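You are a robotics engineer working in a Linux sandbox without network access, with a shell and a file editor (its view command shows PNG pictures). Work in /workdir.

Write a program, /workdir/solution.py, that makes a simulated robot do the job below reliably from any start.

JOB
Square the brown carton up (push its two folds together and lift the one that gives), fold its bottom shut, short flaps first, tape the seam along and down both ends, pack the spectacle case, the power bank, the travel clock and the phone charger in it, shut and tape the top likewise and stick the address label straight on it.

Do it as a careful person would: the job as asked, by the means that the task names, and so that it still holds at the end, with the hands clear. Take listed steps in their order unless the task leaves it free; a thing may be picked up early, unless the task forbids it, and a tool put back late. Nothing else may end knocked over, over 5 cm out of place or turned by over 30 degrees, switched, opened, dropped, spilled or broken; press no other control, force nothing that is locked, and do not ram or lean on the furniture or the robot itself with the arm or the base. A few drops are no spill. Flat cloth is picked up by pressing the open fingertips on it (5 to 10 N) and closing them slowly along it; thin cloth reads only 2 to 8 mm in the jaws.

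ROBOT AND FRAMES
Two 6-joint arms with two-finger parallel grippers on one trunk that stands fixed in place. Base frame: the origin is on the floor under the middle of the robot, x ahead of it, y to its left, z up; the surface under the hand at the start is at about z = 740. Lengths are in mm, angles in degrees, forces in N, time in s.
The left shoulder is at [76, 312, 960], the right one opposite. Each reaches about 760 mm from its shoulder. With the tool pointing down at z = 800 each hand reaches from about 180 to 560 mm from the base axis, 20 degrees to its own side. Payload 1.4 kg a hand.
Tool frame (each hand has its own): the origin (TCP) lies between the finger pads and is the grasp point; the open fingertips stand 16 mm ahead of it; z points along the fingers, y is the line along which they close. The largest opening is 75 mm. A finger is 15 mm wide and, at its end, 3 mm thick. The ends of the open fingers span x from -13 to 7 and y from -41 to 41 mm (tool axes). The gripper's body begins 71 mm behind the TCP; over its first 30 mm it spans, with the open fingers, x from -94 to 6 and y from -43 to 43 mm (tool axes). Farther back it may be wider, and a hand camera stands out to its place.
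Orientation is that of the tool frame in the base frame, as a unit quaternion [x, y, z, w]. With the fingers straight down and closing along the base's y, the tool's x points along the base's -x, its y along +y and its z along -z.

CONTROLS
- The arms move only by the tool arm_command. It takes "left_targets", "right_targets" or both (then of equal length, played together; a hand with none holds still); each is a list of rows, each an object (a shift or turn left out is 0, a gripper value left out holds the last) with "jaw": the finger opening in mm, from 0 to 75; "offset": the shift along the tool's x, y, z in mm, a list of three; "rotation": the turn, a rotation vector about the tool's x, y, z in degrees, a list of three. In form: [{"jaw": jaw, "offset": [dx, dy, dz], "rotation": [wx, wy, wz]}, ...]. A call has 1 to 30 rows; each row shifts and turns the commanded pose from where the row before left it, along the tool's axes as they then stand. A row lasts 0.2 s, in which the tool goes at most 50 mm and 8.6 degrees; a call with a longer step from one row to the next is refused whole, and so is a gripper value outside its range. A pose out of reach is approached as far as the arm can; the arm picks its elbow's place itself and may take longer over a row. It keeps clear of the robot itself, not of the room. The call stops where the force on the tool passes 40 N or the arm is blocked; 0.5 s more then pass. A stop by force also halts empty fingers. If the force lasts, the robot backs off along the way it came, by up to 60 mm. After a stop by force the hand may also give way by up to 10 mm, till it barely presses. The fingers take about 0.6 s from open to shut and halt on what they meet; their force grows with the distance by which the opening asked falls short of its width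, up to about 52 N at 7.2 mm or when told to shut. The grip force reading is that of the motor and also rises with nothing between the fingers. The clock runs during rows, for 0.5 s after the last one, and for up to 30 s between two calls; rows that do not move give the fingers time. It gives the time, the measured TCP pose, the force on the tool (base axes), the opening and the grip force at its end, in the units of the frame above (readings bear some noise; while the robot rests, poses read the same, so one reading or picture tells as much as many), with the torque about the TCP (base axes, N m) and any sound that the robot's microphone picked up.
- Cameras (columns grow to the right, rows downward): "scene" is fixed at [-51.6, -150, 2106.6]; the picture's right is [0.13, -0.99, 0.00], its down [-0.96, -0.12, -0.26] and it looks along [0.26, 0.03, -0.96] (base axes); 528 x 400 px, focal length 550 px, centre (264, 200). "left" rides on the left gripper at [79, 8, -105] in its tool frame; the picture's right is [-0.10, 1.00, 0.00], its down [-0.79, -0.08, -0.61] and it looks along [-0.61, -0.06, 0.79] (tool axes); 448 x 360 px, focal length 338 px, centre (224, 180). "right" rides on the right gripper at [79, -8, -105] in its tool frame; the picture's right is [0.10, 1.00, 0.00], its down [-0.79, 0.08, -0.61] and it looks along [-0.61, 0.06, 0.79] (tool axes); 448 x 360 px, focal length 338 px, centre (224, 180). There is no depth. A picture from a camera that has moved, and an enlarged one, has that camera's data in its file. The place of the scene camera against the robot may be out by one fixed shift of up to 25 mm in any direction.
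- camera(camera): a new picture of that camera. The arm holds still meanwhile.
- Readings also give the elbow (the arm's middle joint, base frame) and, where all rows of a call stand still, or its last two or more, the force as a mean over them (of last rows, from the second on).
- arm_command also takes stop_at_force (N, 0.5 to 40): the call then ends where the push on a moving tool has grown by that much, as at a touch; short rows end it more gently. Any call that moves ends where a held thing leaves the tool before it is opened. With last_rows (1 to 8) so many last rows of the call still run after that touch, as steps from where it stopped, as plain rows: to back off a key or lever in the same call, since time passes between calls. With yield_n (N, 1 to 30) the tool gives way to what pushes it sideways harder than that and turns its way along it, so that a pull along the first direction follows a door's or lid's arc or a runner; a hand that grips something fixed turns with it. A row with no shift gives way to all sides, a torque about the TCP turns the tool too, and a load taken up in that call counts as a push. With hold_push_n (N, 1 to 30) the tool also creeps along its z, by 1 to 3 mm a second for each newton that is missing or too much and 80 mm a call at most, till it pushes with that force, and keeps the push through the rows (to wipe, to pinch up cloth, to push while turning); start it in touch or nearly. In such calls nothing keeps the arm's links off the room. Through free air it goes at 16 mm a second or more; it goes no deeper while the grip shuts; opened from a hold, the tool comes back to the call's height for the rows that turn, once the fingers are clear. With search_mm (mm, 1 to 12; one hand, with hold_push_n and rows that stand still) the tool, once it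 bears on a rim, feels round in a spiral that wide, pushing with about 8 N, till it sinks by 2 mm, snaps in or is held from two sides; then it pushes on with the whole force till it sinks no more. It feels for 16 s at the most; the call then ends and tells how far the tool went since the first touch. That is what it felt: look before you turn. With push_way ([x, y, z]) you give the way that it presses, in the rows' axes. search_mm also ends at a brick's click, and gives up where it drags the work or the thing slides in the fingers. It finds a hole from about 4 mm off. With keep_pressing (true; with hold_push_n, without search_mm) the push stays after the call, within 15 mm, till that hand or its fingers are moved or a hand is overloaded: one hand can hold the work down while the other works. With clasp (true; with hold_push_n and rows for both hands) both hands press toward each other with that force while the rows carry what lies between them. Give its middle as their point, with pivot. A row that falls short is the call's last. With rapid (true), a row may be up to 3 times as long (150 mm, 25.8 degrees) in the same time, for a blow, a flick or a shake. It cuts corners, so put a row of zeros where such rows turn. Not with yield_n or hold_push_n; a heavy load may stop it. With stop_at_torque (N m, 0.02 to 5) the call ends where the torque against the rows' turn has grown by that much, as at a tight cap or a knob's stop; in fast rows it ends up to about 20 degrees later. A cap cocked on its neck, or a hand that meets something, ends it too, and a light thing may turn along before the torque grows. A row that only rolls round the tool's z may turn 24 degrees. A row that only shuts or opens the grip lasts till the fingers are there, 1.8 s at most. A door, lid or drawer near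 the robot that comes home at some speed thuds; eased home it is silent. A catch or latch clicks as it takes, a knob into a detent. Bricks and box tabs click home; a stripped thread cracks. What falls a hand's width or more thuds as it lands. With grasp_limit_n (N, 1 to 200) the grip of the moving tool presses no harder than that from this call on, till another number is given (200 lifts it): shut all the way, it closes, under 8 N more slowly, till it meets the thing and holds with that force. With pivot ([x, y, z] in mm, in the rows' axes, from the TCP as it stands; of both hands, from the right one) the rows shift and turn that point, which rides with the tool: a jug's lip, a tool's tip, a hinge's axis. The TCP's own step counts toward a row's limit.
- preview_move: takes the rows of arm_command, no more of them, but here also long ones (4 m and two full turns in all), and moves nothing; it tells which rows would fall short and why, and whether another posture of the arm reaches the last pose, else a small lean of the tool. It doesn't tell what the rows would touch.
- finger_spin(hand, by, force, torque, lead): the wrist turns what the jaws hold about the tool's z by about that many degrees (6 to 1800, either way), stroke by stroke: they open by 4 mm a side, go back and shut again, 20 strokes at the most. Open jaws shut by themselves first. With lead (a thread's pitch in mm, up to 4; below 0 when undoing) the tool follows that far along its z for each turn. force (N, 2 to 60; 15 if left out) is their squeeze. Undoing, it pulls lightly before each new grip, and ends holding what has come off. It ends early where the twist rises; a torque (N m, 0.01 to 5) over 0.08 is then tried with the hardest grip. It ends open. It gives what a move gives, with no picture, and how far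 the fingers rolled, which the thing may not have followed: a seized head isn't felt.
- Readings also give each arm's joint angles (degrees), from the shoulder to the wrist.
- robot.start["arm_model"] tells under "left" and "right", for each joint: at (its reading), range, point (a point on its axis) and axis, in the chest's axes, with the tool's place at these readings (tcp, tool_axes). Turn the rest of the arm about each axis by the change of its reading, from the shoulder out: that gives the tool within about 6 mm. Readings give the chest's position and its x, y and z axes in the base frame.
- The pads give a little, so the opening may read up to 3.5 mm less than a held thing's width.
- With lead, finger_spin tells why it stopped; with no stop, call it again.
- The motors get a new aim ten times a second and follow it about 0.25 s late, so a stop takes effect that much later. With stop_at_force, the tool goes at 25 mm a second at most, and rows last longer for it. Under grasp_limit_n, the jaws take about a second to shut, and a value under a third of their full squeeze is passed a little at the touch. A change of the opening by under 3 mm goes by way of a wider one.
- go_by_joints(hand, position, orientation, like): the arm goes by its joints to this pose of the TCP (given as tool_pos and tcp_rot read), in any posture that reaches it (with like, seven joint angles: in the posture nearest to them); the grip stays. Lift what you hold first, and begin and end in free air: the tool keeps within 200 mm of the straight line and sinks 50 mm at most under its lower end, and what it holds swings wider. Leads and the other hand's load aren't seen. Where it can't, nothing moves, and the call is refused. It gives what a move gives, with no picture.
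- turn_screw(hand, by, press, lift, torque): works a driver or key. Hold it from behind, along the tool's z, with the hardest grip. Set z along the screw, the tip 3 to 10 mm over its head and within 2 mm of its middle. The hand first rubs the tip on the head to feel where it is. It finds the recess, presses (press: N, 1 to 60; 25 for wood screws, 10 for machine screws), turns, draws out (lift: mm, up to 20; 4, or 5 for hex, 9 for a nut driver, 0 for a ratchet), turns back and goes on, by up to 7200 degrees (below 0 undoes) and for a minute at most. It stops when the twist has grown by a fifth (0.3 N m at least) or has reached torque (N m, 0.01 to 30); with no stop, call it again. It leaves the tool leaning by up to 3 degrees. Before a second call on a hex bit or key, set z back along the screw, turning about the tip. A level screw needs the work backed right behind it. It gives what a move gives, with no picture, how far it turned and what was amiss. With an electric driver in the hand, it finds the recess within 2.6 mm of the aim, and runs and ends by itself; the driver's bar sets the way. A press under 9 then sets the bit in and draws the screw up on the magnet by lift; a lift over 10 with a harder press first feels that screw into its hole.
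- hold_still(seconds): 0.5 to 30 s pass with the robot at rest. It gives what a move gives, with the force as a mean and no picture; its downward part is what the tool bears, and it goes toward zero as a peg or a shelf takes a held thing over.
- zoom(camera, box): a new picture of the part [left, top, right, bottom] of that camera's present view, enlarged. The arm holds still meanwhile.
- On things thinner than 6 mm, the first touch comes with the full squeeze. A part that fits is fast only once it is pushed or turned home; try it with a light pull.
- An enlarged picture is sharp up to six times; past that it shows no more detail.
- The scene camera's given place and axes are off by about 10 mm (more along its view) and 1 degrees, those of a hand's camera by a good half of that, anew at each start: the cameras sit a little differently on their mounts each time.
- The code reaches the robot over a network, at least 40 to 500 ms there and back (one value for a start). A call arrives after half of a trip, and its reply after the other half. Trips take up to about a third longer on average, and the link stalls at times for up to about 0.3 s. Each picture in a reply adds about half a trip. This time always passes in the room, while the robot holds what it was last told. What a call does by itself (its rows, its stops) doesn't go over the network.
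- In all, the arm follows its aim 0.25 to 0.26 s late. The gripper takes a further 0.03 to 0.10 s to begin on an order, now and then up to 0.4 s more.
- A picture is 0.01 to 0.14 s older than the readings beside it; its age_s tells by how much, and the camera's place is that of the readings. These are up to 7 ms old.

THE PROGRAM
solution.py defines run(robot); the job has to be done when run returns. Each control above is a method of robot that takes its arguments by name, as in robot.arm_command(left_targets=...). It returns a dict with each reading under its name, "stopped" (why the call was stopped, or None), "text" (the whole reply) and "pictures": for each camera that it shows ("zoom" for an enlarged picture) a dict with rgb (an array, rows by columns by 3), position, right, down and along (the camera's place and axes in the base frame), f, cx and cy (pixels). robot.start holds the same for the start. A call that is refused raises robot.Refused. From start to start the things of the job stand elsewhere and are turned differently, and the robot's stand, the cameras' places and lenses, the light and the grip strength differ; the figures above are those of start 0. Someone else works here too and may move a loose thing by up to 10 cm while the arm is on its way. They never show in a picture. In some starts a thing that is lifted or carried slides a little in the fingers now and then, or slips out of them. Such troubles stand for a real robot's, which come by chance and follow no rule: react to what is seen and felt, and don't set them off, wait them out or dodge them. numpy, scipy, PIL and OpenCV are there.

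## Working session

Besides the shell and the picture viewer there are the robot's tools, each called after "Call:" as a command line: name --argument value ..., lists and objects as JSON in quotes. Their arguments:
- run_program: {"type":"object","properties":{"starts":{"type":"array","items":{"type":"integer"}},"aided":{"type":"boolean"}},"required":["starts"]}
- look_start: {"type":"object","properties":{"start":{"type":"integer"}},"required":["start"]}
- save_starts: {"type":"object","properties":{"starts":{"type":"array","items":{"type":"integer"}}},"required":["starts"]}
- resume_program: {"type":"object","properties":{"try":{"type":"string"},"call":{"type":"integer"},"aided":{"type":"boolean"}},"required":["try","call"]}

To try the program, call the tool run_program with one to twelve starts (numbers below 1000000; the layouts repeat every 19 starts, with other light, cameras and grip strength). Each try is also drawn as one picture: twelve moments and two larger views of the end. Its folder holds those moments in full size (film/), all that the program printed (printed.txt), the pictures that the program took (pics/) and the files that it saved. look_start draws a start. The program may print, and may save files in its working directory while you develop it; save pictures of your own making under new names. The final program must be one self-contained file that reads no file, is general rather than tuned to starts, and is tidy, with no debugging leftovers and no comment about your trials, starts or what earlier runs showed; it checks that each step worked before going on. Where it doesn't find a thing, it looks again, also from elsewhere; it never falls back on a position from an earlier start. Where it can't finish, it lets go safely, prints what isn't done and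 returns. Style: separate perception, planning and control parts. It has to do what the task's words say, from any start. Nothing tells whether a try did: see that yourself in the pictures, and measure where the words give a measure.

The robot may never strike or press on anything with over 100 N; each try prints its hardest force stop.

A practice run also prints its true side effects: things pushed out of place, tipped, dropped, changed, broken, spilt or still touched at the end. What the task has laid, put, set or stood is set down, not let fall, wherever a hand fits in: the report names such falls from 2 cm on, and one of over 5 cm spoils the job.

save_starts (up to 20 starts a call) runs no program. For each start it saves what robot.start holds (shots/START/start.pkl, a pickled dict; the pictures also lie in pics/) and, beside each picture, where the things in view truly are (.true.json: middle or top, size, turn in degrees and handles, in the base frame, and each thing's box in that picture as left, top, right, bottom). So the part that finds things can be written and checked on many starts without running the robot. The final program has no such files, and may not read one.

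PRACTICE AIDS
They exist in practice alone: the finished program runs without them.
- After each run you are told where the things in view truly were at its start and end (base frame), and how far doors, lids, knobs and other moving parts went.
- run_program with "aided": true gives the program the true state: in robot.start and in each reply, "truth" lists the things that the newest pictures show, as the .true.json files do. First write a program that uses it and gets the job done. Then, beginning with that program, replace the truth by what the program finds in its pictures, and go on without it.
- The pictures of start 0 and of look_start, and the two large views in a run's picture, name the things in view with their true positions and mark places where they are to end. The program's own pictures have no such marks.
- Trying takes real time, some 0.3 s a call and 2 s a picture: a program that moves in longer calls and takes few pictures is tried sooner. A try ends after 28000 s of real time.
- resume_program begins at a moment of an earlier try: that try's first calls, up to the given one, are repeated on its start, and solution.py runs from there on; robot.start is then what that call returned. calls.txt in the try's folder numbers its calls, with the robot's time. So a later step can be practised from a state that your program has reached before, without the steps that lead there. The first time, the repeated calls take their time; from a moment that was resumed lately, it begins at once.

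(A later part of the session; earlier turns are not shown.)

```bash
cd /workdir && ls && wc -l src/*.py && cat dev/g && dev/g 095 4 | tail -60
```

```text
build.sh
dev
pics
runs
shots
solution.py
src
start0
states
v
   167 src/10_geometry.py
   193 src/20_robot.py
   164 src/30_things.py
   174 src/40_views.py
   250 src/45_finding.py
   182 src/50_planning.py
   325 src/55_movements.py
   194 src/60_control.py
   257 src/65_handling.py
   536 src/70_job.py
  2442 total
#!/bin/bash
# g RUN START [pattern] [width]: short log
grep -E "${3:-!!|^# }" /workdir/runs/$1_start$2/log.txt | sed -E 's/ (bw|rw|lbf|rbf):[0-9]+\??//g; s/\[ +/[/g; s/  +/ /g; s/np.float64//g' | grep -vE '!! heard: [a-z, ]*$|STEP|DONE|Traceback' | cut -c1-${4:-170}
# 475 shift plan phone charger [5.7 5.7]
# 478 spot phone charger 1.1 596,192/-5 err -12.7,1.2/0.9
# 484 grasp [-0.6 1. 1.1]
# 485 spot phone charger 1.0 598,192/-5 err -10.6,1.3/1.3
# 498 spot phone charger 0.6 330,75/-11 err -5.2,-1.9/0.4
# 500 grasp [0.8 -1.3 -0.3]
# 501 spot phone charger 0.4 356,66/-79 err 20.8,-11.0/-68.1
# 507 spot phone charger 0.8 327,73/-10 err -7.9,-3.7/1.5
# 511 spot phone charger 0.6 329,75/-11 err -5.5,-1.7/0.5
# 513 grasp [0.5 -0.1 0.3]
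# 514 spot phone charger 0.2 362,57/15 err 26.6,-20.2/25.8
# 520 spot phone charger 0.9 328,73/-9 err -7.2,-3.6/1.7
# 524 spot phone charger 0.8 330,76/-11 err -5.4,-1.5/0.2
# 526 grasp [-0.5 0.6 -0.7]
# 527 spot phone charger 0.3 359,62/9 err 23.6,-15.5/19.8
# 533 spot phone charger 0.8 325,74/-11 err -9.5,-3.4/-0.1
# 537 spot phone charger 0.6 330,75/-11 err -5.2,-1.5/0.5
# 543 grasp [0.2 0.8 -1. ]
# 544 spot phone charger 0.2 330,76/-11 err -5.3,-1.3/0.5
# 550 spot phone charger 0.9 328,73/-10 err -6.7,-3.7/1.1
# 550 SETBACK the phone charger could not be gripped | <lambda>:2421 pack:2298 pick_up:1868
# 556 carton 0.87 410,-121/-2.6 c90.4 f[0 0 0 0] err [0.4 -0.2 1.9] | bbf:90? carton 486,-124,792 y-93 t90 fbf:90? lw:91
# 556 packing phone charger {yaw=1.6} 2.2 r0J6=113
# 560 spot phone charger 0.6 330,75/-10 err -5.4,-2.1/0.7
# 562 grasp [-0.8 0.1 -1.4]
# 563 spot phone charger 0.4 357,69/-9 err 21.7,-7.5/1.9
# 569 spot phone charger 0.8 327,73/-13 err -7.7,-4.1/-2.2
# 573 spot phone charger 0.6 330,75/-11 err -5.2,-1.7/0.5
# 575 grasp [0.1 0.4 -1.7]
# 576 spot phone charger 0.2 360,58/17 err 25.3,-18.7/28.1
# 582 spot phone charger 0.8 328,73/-9 err -7.3,-4.2/2.3
# 586 spot phone charger 0.8 330,76/-11 err -5.2,-1.3/0.3
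# 591 grasp [1.2 0.1 -0.3]
# 592 spot phone charger 0.2 330,76/-11 err -5.1,-1.2/0.3
# 598 spot phone charger 0.9 328,73/-10 err -7.2,-3.9/0.6
# 602 spot phone charger 0.6 329,76/-11 err -5.6,-1.3/0.3
# 604 grasp [-0.7 0.5 -0.8]
# 605 spot phone charger 0.4 363,68/60 err 27.6,-9.5/70.6
# 611 spot phone charger 0.9 329,73/-10 err -6.2,-3.9/1.5
# 611 SETBACK the phone charger could not be gripped | <lambda>:2421 pack:2298 pick_up:1868
# 617 carton 0.88 410,-122/-3.1 c90.3 f[0 0 0 0] err [1. -1.5 1.9] | bbf:90? carton 486,-124,792 y-93 t90 fbf:90? lw:91
# 617 packing phone charger {yaw=1.7} 2.5 r0J6=113
# 621 spot phone charger 0.6 330,75/-10 err -5.2,-1.6/0.5
# 627 grasp [0.2 -1.1 0.1]
# 628 spot phone charger 0.4 354,67/-87 err 19.2,-9.9/-75.9
# 634 spot phone charger 0.9 328,73/-8 err -7.0,-4.0/2.7
# 638 spot phone charger 0.6 330,75/-10 err -5.2,-1.6/0.5
# 644 grasp [0.6 1.2 1.1]
# 645 spot phone charger 0.4 360,68/-8 err 24.6,-8.8/3.0
# 651 spot phone charger 0.9 328,73/-10 err -6.7,-3.7/0.8
# 655 spot phone charger 0.8 330,76/-11 err -5.3,-1.3/0.3
# 657 grasp [-1. 1.4 0. ]
# 658 spot phone charger 0.4 362,67/58 err 26.9,-10.1/68.5
# 664 spot phone charger 0.8 328,73/-9 err -6.7,-3.8/1.9
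# 668 spot phone charger 0.5 329,75/-11 err -5.5,-2.0/0.4
# 670 grasp [-1. 0. -1.4]
# 671 spot phone charger 0.4 360,68/-16 err 24.9,-8.7/-4.8
# 677 spot phone charger 0.4 329,73/-11 err -6.2,-3.7/-0.3
# 680 spot phone charger 0.9 329,71/-12 err -6.5,-5.5/-0.6
# 680 SETBACK the phone charger could not be gripped | <lambda>:2421 pack:2298 pick_up:1868
```

```bash
cd /workdir && cat src/65_handling.py
```

```text
class Worker:
    """Joins perception, planning and the driver into the acts that the steps of the job are made of."""

    HOVER = 70.0

    def __init__(self, robot):
        self.rng = np.random.default_rng(0)
        self.driver = Driver(robot)
        self.hands = self.left, self.right = self.driver.hands
        self.planner = Planner(self.hands, self.rng)
        self.table = self.carton = self.leaflet = None
        self.items, self.gun, self.feeder = goods(), Gun(), Feeder()
        self.carton_views = []      # the pictures in which the carton was last found
        self.possible = []          # other states that the carton may be in if the present step fails
        self.lost = []              # things that have to be looked for
        self.failures = 0           # how often the present step has failed

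    def note(self, thing):
        """Tells the planner where a thing or the carton now is."""
        if isinstance(thing, Carton):
            self.carton = thing
        self.planner.obstacles[thing.name] = thing.boxes()

    def both(self, aims_for):
        return {hand: aims_for(hand.side) for hand in self.hands}

    def travel(self, goals, jaw=None, ignore=(), speed=FAST, rest=0):
        """Takes one hand or both through free air to postures or aims."""
        goals = {hand: hand.solve(goal.pose) if isinstance(goal, Aim) else goal for hand, goal in goals.items()}
        widest = max([hand.width for hand in goals] + [jaw or 0])
        for hand in goals:
            if not hand.in_step and self.planner.gap(hand, hand.joints) > 15:
                self.driver.get_in_step(hand)
            if jaw is not None and jaw < widest - 5 and self.planner.room_gap(hand, goals[hand], widest) < 15:
                self.driver.play({one: [replace(one.aim, jaw=jaw)] for one in goals}, rest=1)
                widest = jaw
        if len(goals) == 2 and self.planner.free_together(goals, widest):
            self.driver.swing({hand: [goal] for hand, goal in goals.items()}, jaw, speed, rest)
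            return
        for hand in sorted(goals, key=lambda hand: -self.planner.arm_gap(hand, goals[hand])):
            self.driver.swing({hand: self.planner.route(hand, goals[hand], widest, ignore)}, jaw, speed, rest)

    def stand_aside(self, *hands):
        self.travel({hand: aside(hand.side) for hand in hands})

    def look(self, sights):
        """Takes a picture with each hand named, given (points to see, eye point) for it."""
        border = np.clip(np.mean([eye[1] for _, eye in sights.values()]), -215, 215) if len(sights) == 2 else None
        self.travel({hand: self.planner.look_posture(hand, targets, vec(*eye), border)
                     for hand, (targets, eye) in sights.items()}, OPEN)
        return self.driver.views(sights)

    def sweep_table(self, scatter=0.0):
        views = []
        for x, *ys in ((290, 280, -150), (580, 230, -100), (580, 0, -330), (480, 120, -560), (290, 0, -550), (240, 130, -350)):
            views += self.look({hand: (vec(x, y, TABLE), vec(140 + 0.35 * x, 0.7 * y + 90 * hand.side, 1140)
                                       + scatter * self.rng.normal(size=3)) for hand, y in zip(self.hands, ys)})
        return views

    def spot(self, thing, views, near=None, doubt=30):
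        """Looks for a thing in some views and notes it if it is there."""
        others = [other for other in (self.feeder, *self.items) if other is not thing and other.pose is not None]
        behind = [self.leaflet.corners()] * ('red' not in thing.colours)
        if 'white' in thing.colours:
            behind += [box.corners() for other in others for box in other.boxes()]
        pose, quality = find_thing(thing, views, behind, lambda spot: self.table.may_hold(spot) and (
            near is None or norm(spot - thing.solids()[0].mean(axis=0)[:2]) < near), doubt)
        dbg('spot', thing.name, round(quality, 2), vs_truth(thing, pose))
        keep('spot', (thing, views[:2], behind, pose))
        if quality < 0.45:
            return False
        thing.pose = pose
        self.note(thing)
        return True

    def seek(self, things):
        """Looks over the whole table for things, again from elsewhere for those that it misses."""
        for scatter in (0, 40, 70):
            views = self.sweep_table(scatter)
            things = [thing for thing in things if not self.spot(thing, views)]
            if not things:
                return
        raise Setback('not found: ' + ', '.join(thing.name for thing in things))

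    def inspect(self, hand, thing):
        """Has a close look at a thing, and looks round for it if it is no longer there."""
        middle = np.vstack(thing.solids()).mean(axis=0)
        towards = unit(vec(60, 300 * hand.side, middle[2]) - middle)
        for height, scatter in ((290, 0), (400, 0), (380, 70), (380, 70)):
            targets = np.vstack(thing.solids())[::5] + scatter * self.rng.normal(size=3) * (1, 1, 0)
            if self.spot(thing, self.look({hand: (targets, middle + 80 * towards + height * UP)}), near=200):
                return
        self.seek([thing])

    def see_carton(self, expected, loose=(), hands=None, others=()):
        """Finds the carton about as it is expected, or in one of some other states. Looks from further places
        if it matches badly."""
        self.note(expected)
        self.planner.obstacles['carton'] += [box for other in others for box in other.boxes()]
        frame, self.carton_views = on_table(expected.x, expected.y, expected.yaw), []
        corners = np.vstack([box.corners() for box in self.planner.obstacles['carton']])
        for scatter in (0, 50, 70):
            sights = {hand: (corners[hand.side * (corners[:, 1] - expected.y) > -150],
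                             place(frame, (-150, 260 * hand.side, 380 + 0.45 * np.ptp(corners[:, 2])))
                             + scatter * self.rng.normal(size=3))
                      for hand in hands or self.hands if not hand.load}
            self.carton_views += self.look(sights)
            found, quality = max((find_carton(state, self.carton_views, loose, 60 + scatter) for state in (expected, *others)),
                                 key=lambda match: match[1])
            dbg('carton', '%.2f' % quality, carton_vs_truth(found))
            keep('carton', (expected, self.carton_views, loose, found))
            if quality > 0.55:
                self.note(found)
                self.possible = []
                return
        raise Setback('the carton is not as it should be')

    def displaced(self, hand, thing, grip, doubt=30):
        """How far, and by what angle, a look from where the hand is finds a grip on a thing to have moved."""
        before = thing.pose
        if not self.spot(thing, self.driver.views([hand], swung=doubt > 1), 130, doubt):
            return vec(np.inf, np.inf)
        turned = heading(inv(before) @ thing.pose)
        thing.pose = thing.pose @ rz(wrap(turned, thing.symmetry) - turned)
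        return vec(*apart(before @ grip, thing.pose @ grip))

    def hover(self, hand, thing, grip):
        """Brings the open hand over its grip on a thing; tells whether the thing is still there."""
        self.travel({hand: Aim(thing.pose @ grip).moved(self.HOVER * UP)}, OPEN)
        return (self.displaced(hand, thing, grip) < (15, 12)).all()

    def grasp(self, hand, thing, grip):
        """From over the grip, goes down and shuts the fingers on a thing; tells whether they have it as planned."""
        aim = Aim(thing.pose @ grip, thing.jaw, at=(0, 0, 0))
        self.driver.move({hand: aim.moved(38 * UP)}, BRISK)
        self.driver.settle(hand, tolerance=2)
        self.driver.move({hand: aim})
        if hand.error()[2] < 9:
            self.driver.settle(hand, tolerance=2)
            dbg('grasp', hand.error())
            if ((self.displaced(hand, thing, grip, doubt=1) < (14, 20)).all()
                    and abs(self.driver.grip(hand, 0) + 1.5 - thing.width) < 4.5):
                return True
        self.let_go(hand, thing.jaw)
        return False

    def let_go(self, hand, jaw):
        hand.load = Load()
        self.driver.move({hand: hand.here()})
        self.driver.grip(hand, jaw)
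        self.driver.move({hand: hand.aim.moved(self.HOVER * UP)}, BRISK)

    def lift(self, hand, thing, grip):
        self.planner.obstacles.pop(thing.name, None)
        hand.load = thing.load(grip)
        self.driver.move({hand: hand.aim.moved(self.HOVER * UP)}, BRISK)

    def set_down(self, hand, thing, grip, pose):
        """Carries a held thing to a pose on the table and lets go of it there."""
        aim = Aim(pose @ grip, at=(0, 0, 0))
        self.travel({hand: aim.moved(self.HOVER * UP)}, speed=1.5 * BRISK)
        self.driver.move({hand: aim.moved(18 * UP)}, BRISK)
        self.driver.move({hand: aim.moved(-6 * UP)}, 1.5 * CREEP)
        self.let_go(hand, thing.jaw)
        thing.pose = pose
        self.note(thing)

    def crowding(self, thing, pose, zones=(), room=35):
        """A cost for laying a thing at a pose: over the table's edge, in a zone to keep free or close to others."""
        corners = np.vstack([box.corners()[::2] for box in thing.boxes(pose)])
        points = (corners[:, None] + corners).reshape(-1, 3) / 2 + 10 * UP
        others = [box for other in (self.feeder, self.gun, self.carton, *self.items) if other is not thing
                  for box in self.planner.obstacles.get(other.name, ())] + [self.leaflet]
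        return (shortfall(self.table.room(corners), 8) + shortfall(min(box.distance(points).min() for box in others), room)
                + sum(shortfall(zone.distance(points).min(), 12) for zone in zones))

    def best_side(self, hand, item, pose, grip):
        """Of the grips that are alike by an item's symmetry, the easiest with the item at a pose, and its cost."""
        grips = [rz(angle) @ grip for angle in range(0, 360, item.symmetry)]
        costs = [self.planner.strain({hand: [Aim(pose @ one, item.jaw).moved(up * UP) for up in (0, self.HOVER)]},
                                     (item.name,), ('table',), alone=True)
                 if abs(hand.solve(pose @ one)[5]) < 140 else np.inf for one in grips]
        return grips[np.argmin(costs)], min(costs)

    def plan_shift(self, hand, item, starts, penalty):
        """The grip and the pose for moving an item to about one of some places (x, y, yaw)."""
        plans = []
        for quarters, (x, y, yaw) in product(range(0, 4, item.symmetry // 90), starts):
            def paths(x, y, yaw, tilt, roll):
                grip = item_grip(item, quarters, tilt, roll)
                return {hand: [Aim(pose @ grip, item.jaw).moved(up * UP) for up in (0, self.HOVER)
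                               for pose in (item.pose, on_table(x, y, yaw - 90 * quarters))]}

            if abs(hand.solve(item.pose @ item_grip(item, quarters))[5]) < 120 - 30 * (item.symmetry == 90):
                settings = dict(x=(x, 30), y=(y, 30), yaw=(yaw, 40), tilt=(0, 18), roll=(0, 6))
                chosen, cost = self.planner.best(
                    paths, settings, lambda x, y, yaw, **_: penalty(on_table(x, y, yaw)),
                    ignore=(item.name,), touching=('table',), alone=True)
                plans.append((item_grip(item, quarters, chosen['tilt'], chosen['roll']),
                              on_table(chosen['x'], chosen['y'], chosen['yaw'] - 90 * quarters), cost))
        dbg('shift plan', item.name, np.array([plan[2] for plan in plans]))
        return min(plans, key=lambda plan: plan[2])[:2]

    def move_item(self, hand, item, spots, penalty):
        """Moves an item to near that one of some spots at which a penalty is least."""
        starts = sorted([(*spot, yaw) for spot in spots for yaw in (0, -45, -90, 45)],
                        key=lambda start: penalty(on_table(*start)))[:2]
        self.set_down(hand, item, *self.pick_up(hand, item, lambda: self.plan_shift(hand, item, starts, penalty)))

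    def pick_up(self, hand, thing, plan):
        """Lifts a thing by the grip that `plan` gives first; plans anew if the thing is found to have moved."""
        for _ in range(4):
            grip, *further = plan()
            if self.hover(hand, thing, grip) and self.grasp(hand, thing, grip):
                self.lift(hand, thing, grip)
                return (grip, *further)
            self.inspect(hand, thing)
        raise Setback(f'the {thing.name} could not be gripped')

    def withdraw(self):
        """Takes the force off both hands and draws them away from what they are close to."""
        self.driver.move({hand: hand.here() for hand in self.hands}, BRISK)
        for hand in 3 * self.hands:
            if self.planner.gap(hand, hand.joints) < 18:
                self.driver.move({hand: hand.here().moved(self.planner.way_out(hand))})

    def recover(self):
        """Frees the hands, lays back what they hold and finds out anew how things stand."""
        for hand in self.hands:
            if hand.load.thing and self.driver.grip(hand, 0) < 8:
                thing, held = hand.load.thing, hand.pose @ inv(hand.load.grip)
                hand.load, thing.pose = Load(), on_table(*held[:2, 3], heading(held))
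                self.lost.append(thing)
        self.withdraw()
        for hand in self.hands:
            if hand.load.thing:
                self.stand_aside(self.planner.other(hand))
                self.set_down(hand, hand.load.thing, hand.load.grip, hand.load.thing.pose)
        if self.carton:
            self.see_carton(self.carton, loose=(8,), others=self.possible)
        while self.lost:
            self.inspect(self.hands[bool(self.lost[0].pose[1, 3] < 0)], self.lost[0])
            self.lost.pop(0)

    def attempt(self, step, tries=4):
        """Does a step. After a setback it puts things in order and tries again."""
        for self.failures in range(tries):
            try:
                if self.failures:
                    self.recover()
                return step()
            except (Setback, self.driver.robot.Refused) as setback:
                dbg('SETBACK', setback, '|', *[f'{f.name}:{f.lineno}' for f in traceback.extract_tb(setback.__traceback__)[1:5]], echo=True)
                reason = str(setback)
        raise Setback(reason)
```

```bash
cd /workdir && cat src/45_finding.py && cat src/30_things.py
```

```text
# Colours as (log red/green, log blue/green) less those of the table top, which takes out each camera's cast.
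COLOURS = {'table': (0, 0), 'card': (0.105, -0.125), 'grey': (-0.05, 0.07), 'white': (-0.11, 0.2),
           'orange': (0.25, -0.55), 'red': (0.95, 0.02), 'wine': (0.62, 0.3),
           'blue': (-0.55, 0.62), 'green': (-0.55, -0.18), 'dark wood': (0.38, 0.05)}
UNDER_GLARE = {'blue': ('white',), 'red': ('wine',)}    # what a lamp's reflection turns a colour into


def tints(rgb):
    """Log red/green, log blue/green and log brightness."""
    logs = np.log(np.asarray(rgb, np.float32) + 4)
    return np.stack([logs[..., 0] - logs[..., 1], logs[..., 2] - logs[..., 1], logs[..., 1]], axis=-1)


def sampled(image, pixels):
    return cv2.remap(image, *np.moveaxis(pixels.astype(np.float32), -1, 0), cv2.INTER_LINEAR)


def table_grid(step=10):
    return np.stack(np.meshgrid(np.arange(100, 800, step), np.arange(-950, 550, step), TABLE, indexing='ij'),
                    axis=-1)[:, :, 0]


def table_tint(views):
    """The colour of the table top in one camera's views: that of the brighter part of what lies at its height."""
    grid = table_grid()[20:45, 30:115]
    seen = np.vstack([tints(sampled(view.rgb, view.pixels(grid)))[view.shows(grid)] for view in views])
    warm = seen[seen[:, 0] - seen[:, 1] > np.percentile(seen[:, 0] - seen[:, 1], 20)]
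    return np.median(warm[warm[:, 2] > np.percentile(warm[:, 2], 75)], axis=0)


def patches_with(mask, seeds):
    """Those patches of a mask that hold some of the seed pixels."""
    count, labels = cv2.connectedComponents(mask.astype(np.uint8))
    return mask & (np.bincount(labels[seeds], minlength=count) > 12)[labels]


def filled(mask):
    """The mask with each of its patches made convex."""
    solid = np.zeros(mask.shape, np.uint8)
    for contour in cv2.findContours(mask.astype(np.uint8), cv2.RETR_EXTERNAL, cv2.CHAIN_APPROX_SIMPLE)[0]:
        cv2.fillConvexPoly(solid, cv2.convexHull(contour), 1)
    return solid > 0


class Silhouette:
    """The part of a view that has certain colours, with points along its edge, their normals and which are sharp."""

    COARSE = 4

    def __init__(self, view, colours, behind=()):
        self.view = view
        self.hidden = view.hidden | grown(view.covered(behind), 4)
        mask = view.coloured(colours) & ~self.hidden
        if colours[0] in UNDER_GLARE:
            mask = patches_with(mask | view.coloured(UNDER_GLARE[colours[0]]) & ~self.hidden, mask)
        mask = ~grown(~grown(~grown(~mask, 1), 3), 2)
        self.mask = mask if 'card' in colours else filled(mask)
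        votes = (2.0 * self.mask - 1) * ~self.hidden
        self.votes = cv2.resize(votes, None, fx=1 / self.COARSE, fy=1 / self.COARSE, interpolation=cv2.INTER_AREA)
        self.points, self.normals, self.sharp = self._edge(grown(mask, 2) & ~grown(self.hidden, 4))

    def _edge(self, usable):
        usable[:4] = usable[-4:] = usable[:, :4] = usable[:, -4:] = False
        rows, columns = np.nonzero(self.mask & grown(~self.mask, 1) & usable)
        rows, columns = rows[(rows + columns // 2) % 2 == 0], columns[(rows + columns // 2) % 2 == 0]
        slopes = np.gradient(cv2.GaussianBlur(self.mask.astype(np.float32), (0, 0), 2.5))
        normals = -unit(np.column_stack([slopes[1][rows, columns], slopes[0][rows, columns]]))
        points, sharp = np.column_stack([columns, rows]).astype(float), np.zeros(len(rows), bool)
        if len(points):
            steps = np.arange(-3.5, 4, 0.5)
            across = sampled(self.view.rgb.astype(np.float32), points[:, None] + steps[:, None] * normals[:, None])
            change = norm(across[:, 2:] - across[:, :-2], axis=2) ** 4 + 1e-6
            points += normals * (change @ steps[1:-1] / change.sum(axis=1))[:, None]
            sharp = np.abs(np.log((across[:, :4].mean(axis=1) + 4) / (across[:, -4:].mean(axis=1) + 4))).max(axis=1) > 0.09
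        return points, normals, sharp

    def blobs(self, height, area):
        """Where, at a height, the patches lie that are not much smaller or larger than an area."""
        _, _, stats, centres = cv2.connectedComponentsWithStats(self.mask.astype(np.uint8))
        places = self.view.at_height(centres[1:], height)
        sizes = stats[1:, cv2.CC_STAT_AREA] * (self.view.local(places)[:, 2] / self.view.focal) ** 2
        return places[(sizes > 0.25 * area) & (sizes < 2.5 * area), :2]

    def overlap(self, solids):
        """The area of the solids' picture that has the colours, less that which has not."""
        canvas = np.zeros(self.votes.shape, np.uint8)
        for corners in solids:
            pixels = (self.view.pixels(corners) + 0.5) / self.COARSE - 0.5
            cv2.fillConvexPoly(canvas, cv2.convexHull(np.round(16 * pixels).astype(np.int32)), 1, shift=4)
        return self.votes[canvas > 0].sum()

    def offsets(self, solids):
        """How far each edge point lies outside the solids' outline in mm, and whether it faces the same way."""
        offsets, alike = np.full(len(self.points), np.inf), np.zeros(len(self.points), bool)
        for corners in solids:
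            pixels = self.view.pixels(corners)
            hull = pixels[cv2.convexHull(pixels.astype(np.float32), returnPoints=False)[:, 0]]
            normals = unit((np.roll(hull, -1, axis=0) - hull) @ [[0, -1], [1, 0]])
            outside = self.points @ normals.T - (hull * normals).sum(axis=1)
            own = outside.max(axis=1)
            alike = np.where(own < offsets, (normals[outside.argmax(axis=1)] * self.normals).sum(axis=1) > 0.8, alike)
            offsets = np.minimum(offsets, own)
        return offsets * norm(self.view.local(solids[0].mean(axis=0))) / self.view.focal, alike

    def support(self, solids):
        """Counts of the pixels on the solids' outline: those near an edge of the silhouette, and all in view."""
        inside = self.view.covered(solids)
        outline = inside & grown(~inside, 1) & ~grown(self.hidden, 6)
        return (outline & grown(self.mask, 4) & grown(~self.mask, 4)).sum(), outline.sum()

    def tally(self, solids, mask=None):
        """Counts of pixels: coloured and all within the solids' picture, then the same in a band round it."""
        inside = self.view.covered(solids)
        band = grown(inside, 9) & ~grown(inside, 2)
        return [(part & ~self.hidden & kind).sum() for part in (inside, band)
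                for kind in (self.mask if mask is None else mask, True)]


def outline_quality(silhouettes, solids):
    """The share of the solids' outline in view along which the silhouettes have an edge."""
    supported, length = np.sum([silhouette.support(solids) for silhouette in silhouettes], axis=0)
    return supported / (length + 30)


def match_quality(silhouettes, solids):
    """1 where the solids just cover coloured patches with sharp edges, 0 or less where they have nothing to do with them."""
    coloured, inside, spilt, band = np.sum([silhouette.tally(solids) for silhouette in silhouettes], axis=0)
    sharp = np.concatenate([one.sharp[np.abs(one.offsets(solids)[0]) < 6] for one in silhouettes])
    return (coloured / (inside + 100) - spilt / (band + 20)) * min(sharp.sum() / (0.6 * len(sharp) + 5), 1)


def fit_outline(silhouettes, solids_for, start, spread, scales=(8, 5, 3, 2, 1.5, 1.5)):
    """The values, near a start, for which the outline of the solids lies on the silhouettes' edges."""
    def residuals(values):
        solids = solids_for(values)
        offsets, alike = map(np.concatenate, zip(*[silhouette.offsets(solids) for silhouette in silhouettes]))
        return offsets, 0.1 * alike
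    return robust_fit(residuals, vec(*start), vec(*spread), scales)


def setting_quality(silhouettes, solids, colours):
    """1 where a good part of what lies round the solids has certain colours."""
    _, _, coloured, band = np.sum([one.tally(solids, one.view.coloured(colours)) for one in silhouettes], axis=0)
    return min(coloured / (0.2 * band + 1), 1)


def find_thing(thing, views, behind=(), where=None, doubt=30):
    """The pose of a thing and how well it matches. `where` tells the places at which it may be, and `doubt` how
    far its pose as known so far may be out if it has not been moved."""
    silhouettes = [Silhouette(view, thing.colours, behind) for view in views]
    main = thing.parts[0]
    spots = np.vstack([silhouette.blobs(TABLE + main[:, 2].mean(), np.ptp(main, axis=0)[:2].prod())
                       for silhouette in silhouettes])
    spots = [spot for number, spot in enumerate(spots)
             if (where is None or where(spot)) and not (norm(spots[:number] - spot, axis=1) < 8).any()]

    def pose_for(values):
        return on_table(*values) @ shift(*-main.mean(axis=0)[:2])

    def solids_for(values):
        return thing.solids(pose_for(values))

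    def seeing(values):
        return [one for one in silhouettes if max(one.view.shows(part).mean() for part in solids_for(values)) > 0.25]

    def fitted(start, spread):
        values = fit_outline(seeing(start), solids_for, start, (spread,) * 3)
        quality = match_quality(seeing(start), solids_for(values))
        return values, quality * (setting_quality(seeing(start), solids_for(values), thing.SET_IN) if thing.SET_IN else 1)

    matches = [(None, 0.0)]
    known = None if thing.pose is None else vec(*thing.solids()[0].mean(axis=0)[:2], heading(thing.pose))
    if known is not None and seeing(known):
        values, quality = fitted(known, doubt)
        matches.append((pose_for(values), quality * (1.2 if abs(values[2] - known[2]) < 15 else 1)))
    nearly_square = thing.size[0] < 1.3 * thing.size[1] and thing.symmetry > 90
    for spot in spots:
        witnesses = seeing((*spot, 0))
        start = max((vec(*spot, yaw) for yaw in range(-thing.symmetry // 2, thing.symmetry // 2, 10)),
                    key=lambda values: sum(one.overlap(solids_for(values)) for one in witnesses))
        for turned in filter(seeing, [start, start + (0, 0, 90)][:1 + nearly_square]):
            values, quality = fitted(turned, 30)
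            if all(any((view.covered([part]) & ~view.hidden).sum() > 300 for view in views) for part in solids_for(values)):
                matches.append((pose_for(values), quality))
    return max(matches, key=lambda match: match[1])


def find_carton(expected, views, loose=(), roam=60):
    """The carton near where it is expected, and how well it matches. `loose` gives the spread of further values:
    the angle between its walls, then those of its flaps."""
    silhouettes = [Silhouette(view, ('card', 'orange')) for view in views]
    start = vec(expected.x, expected.y, expected.yaw, expected.corner, *expected.flaps)

    def carton_for(values):
        x, y, yaw, corner, *flaps = np.r_[values, start[len(values):]]
        return replace(expected, x=x, y=y, yaw=yaw, corner=corner, flaps=tuple(flaps))

    shape = carton_for((0, 0, 0)).solids()

    def mismatch(values):
        solids = [place(shift(*values[:2]) @ rz(values[2]), corners) for corners in shape]
        return -sum(silhouette.overlap(solids) for silhouette in silhouettes)

    rough, _ = descend(mismatch, start[:3], vec(roam, roam, roam / 5), 250, np.random.default_rng(0))
    results = []
    for first in (start[:3], rough):
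        values = fit_outline(silhouettes, lambda values: carton_for(values).solids(),
                             np.r_[first, start[3:3 + len(loose)]], (30, 30, 10, *loose), (14, 10, 7, 5, 3, 2, 1.5, 1.5))
        results.append((carton_for(values), outline_quality(silhouettes, carton_for(values).solids())))
    return max(results, key=lambda result: result[1])


def taped_share(views, carton):
    """The share of the seam in view that is yellower than the card beside it."""
    points = place(carton.top, [[(x, y, 0) for x in (-7, 7, -48, 48)] for y in np.linspace(-0.45, 0.45, 20) * LENGTH])
    seen, taped = np.zeros(len(points), bool), np.zeros(len(points), bool)
    for view in views:
        tint = tints(sampled(cv2.blur(view.rgb, (3, 3)), view.pixels(points)))
        yellow, shown = tint[..., 0] - tint[..., 1], view.shows(points).all(axis=1)
        seen |= shown
        taped |= shown & (yellow[:, :2].max(axis=1) - yellow[:, 2:].mean(axis=1) > 0.2)
    return taped.sum() / max(seen.sum(), 1)


def seen_share(views, corners, colours):
    """The largest share of a solid's picture that one of the views shows in certain colours."""
    colours = (*colours, *UNDER_GLARE.get(colours[0], ()))
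    parts = [(view, view.covered([corners])) for view in views]
    return max((filled(view.coloured(colours) & part) & ~view.hidden).sum() / (part.sum() + 100) for view, part in parts)


class TableTop:
    """Where the table top is, as a convex outline round the places at which it was seen."""

    def __init__(self, views, back):
        grid = table_grid()
        votes = sum((sampled(view.coloured(('table',)).astype(np.float32), view.pixels(grid)) - 0.6)
                    * view.shows(grid) for view in views)
        seen = grown(~grown(votes <= 0, 3), 3) & (grid[..., 0] < back)
        self.outline = cv2.convexHull(grid[seen][:, :2].astype(np.float32))
        self.back = back

    def room(self, points):
        """How far the outermost of some points is inside the table's edge."""
        return min(cv2.pointPolygonTest(self.outline, (float(x), float(y)), True) for x, y, *_ in points)

    def may_hold(self, spot):
        return self.room([(min(spot[0], self.back - 100), spot[1])]) > -25 and spot[0] < self.back + 150


# ======================================================================================================
# MODELS OF THE THINGS
# ======================================================================================================

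def rounded_block(length, width, low, high, radius, bevel=0.0, centre=(0, 0)):
    """The corners of a block with rounded upright edges and a bevelled top and bottom."""
    angles = np.arange(0, 360, 22.5) + 11.25
    rim = np.column_stack([cos(angles), sin(angles)])
    core = np.sign(rim) * (vec(length, width) / 2 - radius) + centre
    layers = {(low, bevel), (low + bevel, 0), (high - bevel, 0), (high, bevel)}
    return np.vstack([np.column_stack([core + (radius - inset) * 1.01 * rim, np.full(len(rim), z)])
                      for z, inset in layers])


class Thing:
    """A rigid thing on the table. Its frame is on the table top, with x along its length."""

    WEIGHT, MASS_CENTRE = 1.0, (0, 0, 0)
    SET_IN = ()         # the colours that must be seen round it

    def __init__(self, name, colours, parts, symmetry=180):
        self.name, self.colours, self.parts, self.symmetry = name, colours, parts, symmetry
        self.pose = None
        self.low, self.high = np.vstack(parts).min(axis=0), np.vstack(parts).max(axis=0)
        self.size = self.high - self.low
        self.width, self.jaw = self.size[1], OPEN       # where it is gripped, and the opening for that

    def spheres(self):
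        radius = self.size[2] / 2
        x, y = self.size[:2] / 2 - radius
        return np.array([(a, b, radius, radius) for a in np.linspace(-x, x, int(x / 15) + 2) for b in (-y, y)])

    def load(self, grip):
        spheres = self.spheres()
        return Load(np.column_stack([place(inv(grip), spheres[:, :3]), spheres[:, 3]]), self.WEIGHT,
                    tuple(place(inv(grip), self.MASS_CENTRE)), self, grip)

    def solids(self, pose=None):
        return [place(self.pose if pose is None else pose, part) for part in self.parts]

    def boxes(self, pose=None):
        return [Box((self.pose if pose is None else pose) @ shift(*(part.min(axis=0) + part.max(axis=0)) / 2),
                    np.ptp(part, axis=0) / 2) for part in self.parts]


def on_table(x, y, yaw=0.0):
    return shift(x, y, TABLE) @ rz(yaw)


def goods():
    """The things to pack, in the order in which they go in."""
    return [Thing('spectacle case', ('wine',), [rounded_block(135, 52, 0, 34, 18, 7)]),
            Thing('power bank', ('blue',), [rounded_block(92, 52, 0, 23, 6, 2)]),
            Thing('travel clock', ('green',), [rounded_block(54, 54, 0, 26, 8, 2)], 90),
            Thing('phone charger', ('white', 'grey'), [rounded_block(48, 42, 0, 28, 5, 2)])]


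class Feeder(Thing):
    """The label feeder, known by the white label that lies on it. Its frame is under the middle of the label."""

    LABEL = vec(114, 76, 75)    # the label's length and width, and its height over the table
    SET_IN = ('black',)

    def __init__(self):
        super().__init__('address label', ('white', 'grey'), self.label_at(self.LABEL[2]).parts)

    @classmethod
    def label_at(cls, height):
        """The label by itself, lying flat at a height over the table."""
        return Thing('label', ('white', 'grey'), [rounded_block(*cls.LABEL[:2], height - 0.5, height, 2)])

    def boxes(self, pose=None):
        pose = self.pose if pose is None else pose
        return [Box(pose @ shift(26, 0, 37), vec(60, 60, 38)), *super().boxes(pose)]


class Gun(Thing):
    """The tape gun, which lies on its side. Its frame is under the roller, with x from the handle to the roller."""

    MIDDLE = 29.0       # the height of its middle plane as it lies
    ROLLER, ROLLER_RADIUS = vec(1, 4, MIDDLE), 12.0
    JAW = 56.0
    ROLL = (-106, 60)
    WEIGHT, MASS_CENTRE = 3.7, (-125, 48, MIDDLE)
    SPHERES = vec(0, 0, MIDDLE, 0) + ([(0, 0, z, 13) for z in (-15, 0, 15)] + [(-35, 15, 0, 26), (-160, 65, -20, 15)]
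                                      + [(-106 + 27 * cos(a), 60 + 27 * sin(a), 0, 32) for a in range(0, 360, 60)]
                                      + [(x, 30, 0, 17) for x in range(-170, -296, -22)])

    def __init__(self):
        hub = rounded_block(74, 74, 55, 56, 37, centre=self.ROLL)
        handle = place(shift(-230, 29.5) @ rz(2.2), rounded_block(130, 24, 13, 45, 5, 4))
        super().__init__('tape gun', ('red',), [hub, handle], 360)
        self.width, self.jaw = 24.0, self.JAW

    def spheres(self):
        return self.SPHERES

    def boxes(self, pose=None):
        pose = self.pose if pose is None else pose
        roll = [Box(pose @ shift(*self.ROLL, 28) @ rz(angle), vec(52, 22, 28)) for angle in range(0, 180, 45)]
        return roll + [Box(pose @ shift(-25, 10, 28), vec(38, 23, 28)), super().boxes(pose)[1]]


LENGTH, WIDTH, CARD = 220.0, 150.0, 3.4         # inside the carton, and the thickness of its card
LONG_WALL, SHORT_WALL, FLAP, TUBE = 101.0, 93.0, 75.0, 252.0
NEAR, FAR, LEFT, RIGHT = range(4)
UPRIGHT, AJAR, SHUT = (0, 0, 0, 0), (55, 55, 88, 88), (90, 90, 90, 90)      # the flaps' angles


@dataclass
class Carton:
    """The carton. Its frame is in the middle of its walls, with y along it and z towards the end being worked on."""
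    x: float
    y: float
    yaw: float = 0.0
    corner: float = 2.0             # the angle between its walls, 90 when square
    flaps: tuple = UPRIGHT          # how far the near, far, left and right flap of that end are folded in
    lying: bool = True              # that end is towards the robot; else it is up
    other_end_shut: bool = False
    name = 'carton'

    @property
    def pose(self):
        standing = LONG_WALL / 2 + CARD if self.other_end_shut else TUBE / 2
        height = CARD + WIDTH / 2 * sin(self.corner) if self.lying else standing
        return on_table(self.x, self.y, self.yaw) @ shift(z=height) @ ry(-90 * self.lying)

    @property
    def top(self):
        """The frame in the middle of the shut end's outer face."""
        return self.pose @ shift(z=LONG_WALL / 2 + CARD / 2)

    def wall(self, which):
        """A wall's frame, with x pointing out and z as the carton's, and the wall's length and height."""
        across = vec(sin(self.corner), -cos(self.corner), 0) * WIDTH / 2
        if which in (NEAR, FAR):
            return self.pose @ rz(180 * (which == NEAR)) @ shift(*across) @ shift(CARD / 2), LENGTH, LONG_WALL
        end = rz(180 * (which == RIGHT)) @ shift(y=LENGTH / 2) @ rz(self.corner) @ shift(CARD / 2)
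        return self.pose @ end, WIDTH, SHORT_WALL

    def flap(self, which, angle):
        """A flap's frame in the middle of its hinge, with z along the flap and x out of its outer face."""
        wall, _, height = self.wall(which)
        return wall @ shift(z=height / 2) @ ry(-angle)

    def wall_boxes(self):
        """The walls, with the flaps of the other end while these stand open."""
        below = CARD if self.other_end_shut else FLAP
        return [Box(wall @ shift(z=-below / 2), vec(CARD, length + CARD, height + below) / 2)
                for wall, length, height in map(self.wall, range(4))]

    def flap_boxes(self):
        return [Box(self.flap(which, angle) @ shift(z=FLAP / 2), vec(CARD, self.wall(which)[1] - CARD, FLAP) / 2)
                for which, angle in enumerate(self.flaps)]

    def boxes(self):
        return self.wall_boxes() + self.flap_boxes()

    def solids(self):
        flaps = [box.corners() for box in self.flap_boxes()]
        body = [box.corners() for box in self.wall_boxes()]
        return [np.vstack(body + flaps)] if np.ptp(self.flaps) < 8 else [np.vstack(body)] + flaps
```

```bash
cd /workdir && dev/g 095 12 | sed -n '1,200p' | awk '$2>=100 && $2<=135 || $2>=318 && $2<=400 || $2>=584 && $2<=650'; ls runs/095_start4 | head -30; cat dev/py
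```

```text
# 101 grasp [-0.1 -0.2 -0.6]
# 102 spot tape gun 1.0 524,-589/3 err -3.8,4.0/-2.2
# 115 carton 0.88 489,-268/-0.0 c2.0 f[0 0 0 0] err [-1.1 2. -0.3] | carton 490,-195,742 y-90 t0
# 115 squaring 0 {x=6.3 left_tilt=37.9 left_late_tilt=51.4 left_lean=-7.2 right_tilt=31.0 right_lean=-9.0} 2.6 
# 118 levels [-4.4 200.4 -0.9 -4.3 -200. -2. ]
# 124 contact [-5.1 200.3 -1.5 -0.4 -170.3 3.4]
# 125 0.0 149.2 [-4.1 199.9 -0.9 1.9 -171.1 6.4] carton 490,-180,743 y-89 t1
# 126 5 149.3 [-3.8 199.7 -0.5 2.1 -171. 12.1] carton 490,-180,744 y-90 t1
# 127 12 151.0 [-2.3 199.9 -1. 1.9 -169.8 30.2] carton 491,-181,750 y-90 t4
# 128 19 152.6 [-1.8 200.6 -1.1 -0.4 -166.8 45.2] carton 490,-179,754 y-90 t6
# 129 28 158.1 [-0.5 202.4 -1.1 -0.2 -162.4 66.7] carton 491,-177,760 y-91 t10
# 130 40 165.4 [0.3 203.1 -0.5 2.8 -155.4 92.8] carton 492,-175,768 y-90 t14
# 130 SETBACK the fingers slid off the fold | square_up:2046
# 318 packing spectacle case {yaw=1.3} 0.9 
# 319 shift plan spectacle case [1.4 1.9 2.3 3.3]
# 322 spot spectacle case 0.8 370,171/-76 err 1.4,-1.9/0.0
# 327 grasp [-0.9 -0.4 -1.7]
# 328 spot spectacle case 1.0 370,172/-76 err 1.2,-1.4/-0.1
# 340 spot spectacle case 0.9 357,74/-1 err -27.5,6.2/0.9
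# 343 spot spectacle case 1.1 384,73/-2 err 0.1,4.8/-0.4
# 347 spot spectacle case 0.9 348,73/-1 err -36.3,5.4/0.8
# 350 spot spectacle case 0.7 353,73/-2 err -30.7,5.2/-0.4
# 354 spot spectacle case 0.6 380,72/-1 err -4.0,4.0/1.0
# 357 spot spectacle case 1.0 386,74/-1 err 2.1,6.3/0.9
# 361 spot spectacle case 0.9 352,73/-1 err -32.4,5.1/0.9
# 364 spot spectacle case 1.1 385,74/-3 err 1.0,5.6/-1.2
# 364 SETBACK the spectacle case could not be gripped | <lambda>:2421 pack:2298 pick_up:1868
# 369 carton 0.95 420,-123/-2.3 c90.3 f[0 0 0 0] err [1.3 3. 1.9] | bbf:90? carton 495,-129,792 y-92 t90 fbf:91? lw:90
# 369 packing spectacle case {yaw=1.2} 0.8 
# 373 spot spectacle case 0.9 351,73/-1 err -33.0,5.3/1.0
# 376 spot spectacle case 0.5 349,74/-4 err -34.9,6.2/-2.2
# 380 spot spectacle case 0.5 369,72/-0 err -15.3,4.3/1.8
# 383 spot spectacle case 1.1 384,73/-3 err 0.2,4.8/-1.2
# 387 spot spectacle case 0.9 350,73/-0 err -34.2,5.3/2.0
# 390 spot spectacle case 0.8 386,74/-2 err 2.4,5.9/0.5
# 394 spot spectacle case 0.9 388,73/-1 err 3.8,5.1/1.0
# 397 grasp [-0.4 -0.9 -1.3]
# 398 spot spectacle case 0.9 388,72/-2 err 3.8,4.0/0.4
# 584 fold {x=-34.4 left_lean=-12.0 right_lean=3.0 left_tilt=6.3 right_tilt=6.0} 10.4 pen5.0
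# 586 (-25, 0) [-3.6 0.2 1.7] [-0.7 -2.7 -3.6] bbf:90? carton 496,-130,792 y-92 t90 fbf:90? lw:90
# 587 (0, 0) [-4.8 1. -1.3] [-1.2 -2.3 -3.5] bbf:90? carton 496,-130,792 y-92 t90 fbf:90? lw:90
# 588 (25, 1.5) [-3. 10.6 -5.2] [-0.5 -10.8 -4.2] bbf:90? carton 496,-130,792 y-92 t90 fbf:90? ltf:10 lw:90 rtf:15
# 589 (50, 3) [-1.6 22.4 -7.9] [-0.9 -10.4 -1.8] bbf:90? carton 496,-130,792 y-92 t90 fbf:90? ltf:26 lw:90 rtf:42
# 590 (75, 4) [-1.4 17.2 -4.3] [-1.7 -7.7 -6.1] bbf:90? carton 496,-130,792 y-92 t90 fbf:90? ltf:69 lw:90 rtf:77
# 591 (100, 4) [-2.8 12. -1.4] [-2.2 -8.7 -5. ] bbf:90 carton 496,-130,792 y-92 t90 fbf:90? ltf:105 lw:90 rtf:106
# 592 (120, 4) [-4.8 3.7 -2. ] [-4.7 -6.7 -7.8] bbf:90 carton 496,-130,792 y-92 t90 fbf:90? ltf:125 lw:90 rtf:128
# 593 (138, 4) [-3.7 0.7 3. ] [-3.8 -7.9 -6.4] bbf:90 carton 496,-130,792 y-92 t90 fbf:90? ltf:138 lw:90 rtf:146
# 594 (154, 4) [-4.2 -9.5 11.6] [-3.5 -3.2 -2.1] bbf:90 carton 496,-130,792 y-92 t90 fbf:90? ltf:138 lw:90 rtf:154
# 596 left 15.9 bbf:90? carton 496,-130,792 y-92 t90 fbf:90? ltf:83 lw:90 rtf:93
# 600 carton 0.96 420,-125/-2.0 c91.2 f[3 -3 88 88] err [1.1 3.8 1.9] | bbf:90? carton 496,-130,792 y-92 t90 fbf:90? ltf:83 lw:90 rtf:93
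# 601 fold {y=0.0 left_tilt=42.0 left_lean=-18.0 first_tilt=48.0 last_tilt=42.0 first_lean=17.0 last_lean=12.0} 0.2 pen0.0
calls.txt
film
film.png
k_0077_spot.pkl
k_0077_survey.pkl
k_0082_spot.pkl
k_0087_spot.pkl
k_0099_spot.pkl
k_0106_spot.pkl
k_0118_spot.pkl
k_0121_spot.pkl
k_0134_carton.pkl
k_0166_carton.pkl
k_0178_carton.pkl
k_0190_carton.pkl
k_0201_carton.pkl
k_0217_carton.pkl
k_0234_carton.pkl
k_0246_carton.pkl
k_0254_carton.pkl
k_0258_spot.pkl
k_0264_spot.pkl
k_0300_carton.pkl
k_0312_carton.pkl
k_0323_carton.pkl
k_0335_carton.pkl
k_0340_spot.pkl
k_0345_spot.pkl
k_0357_spot.pkl
k_0360_spot.pkl
#!/bin/bash
# py < script : runs a script with the development helpers
cd /workdir; (echo "import sys; sys.path.insert(0,'/workdir/dev'); from st import *"; cat) > /tmp/_s$$.py; python3 /tmp/_s$$.py "$@"
```

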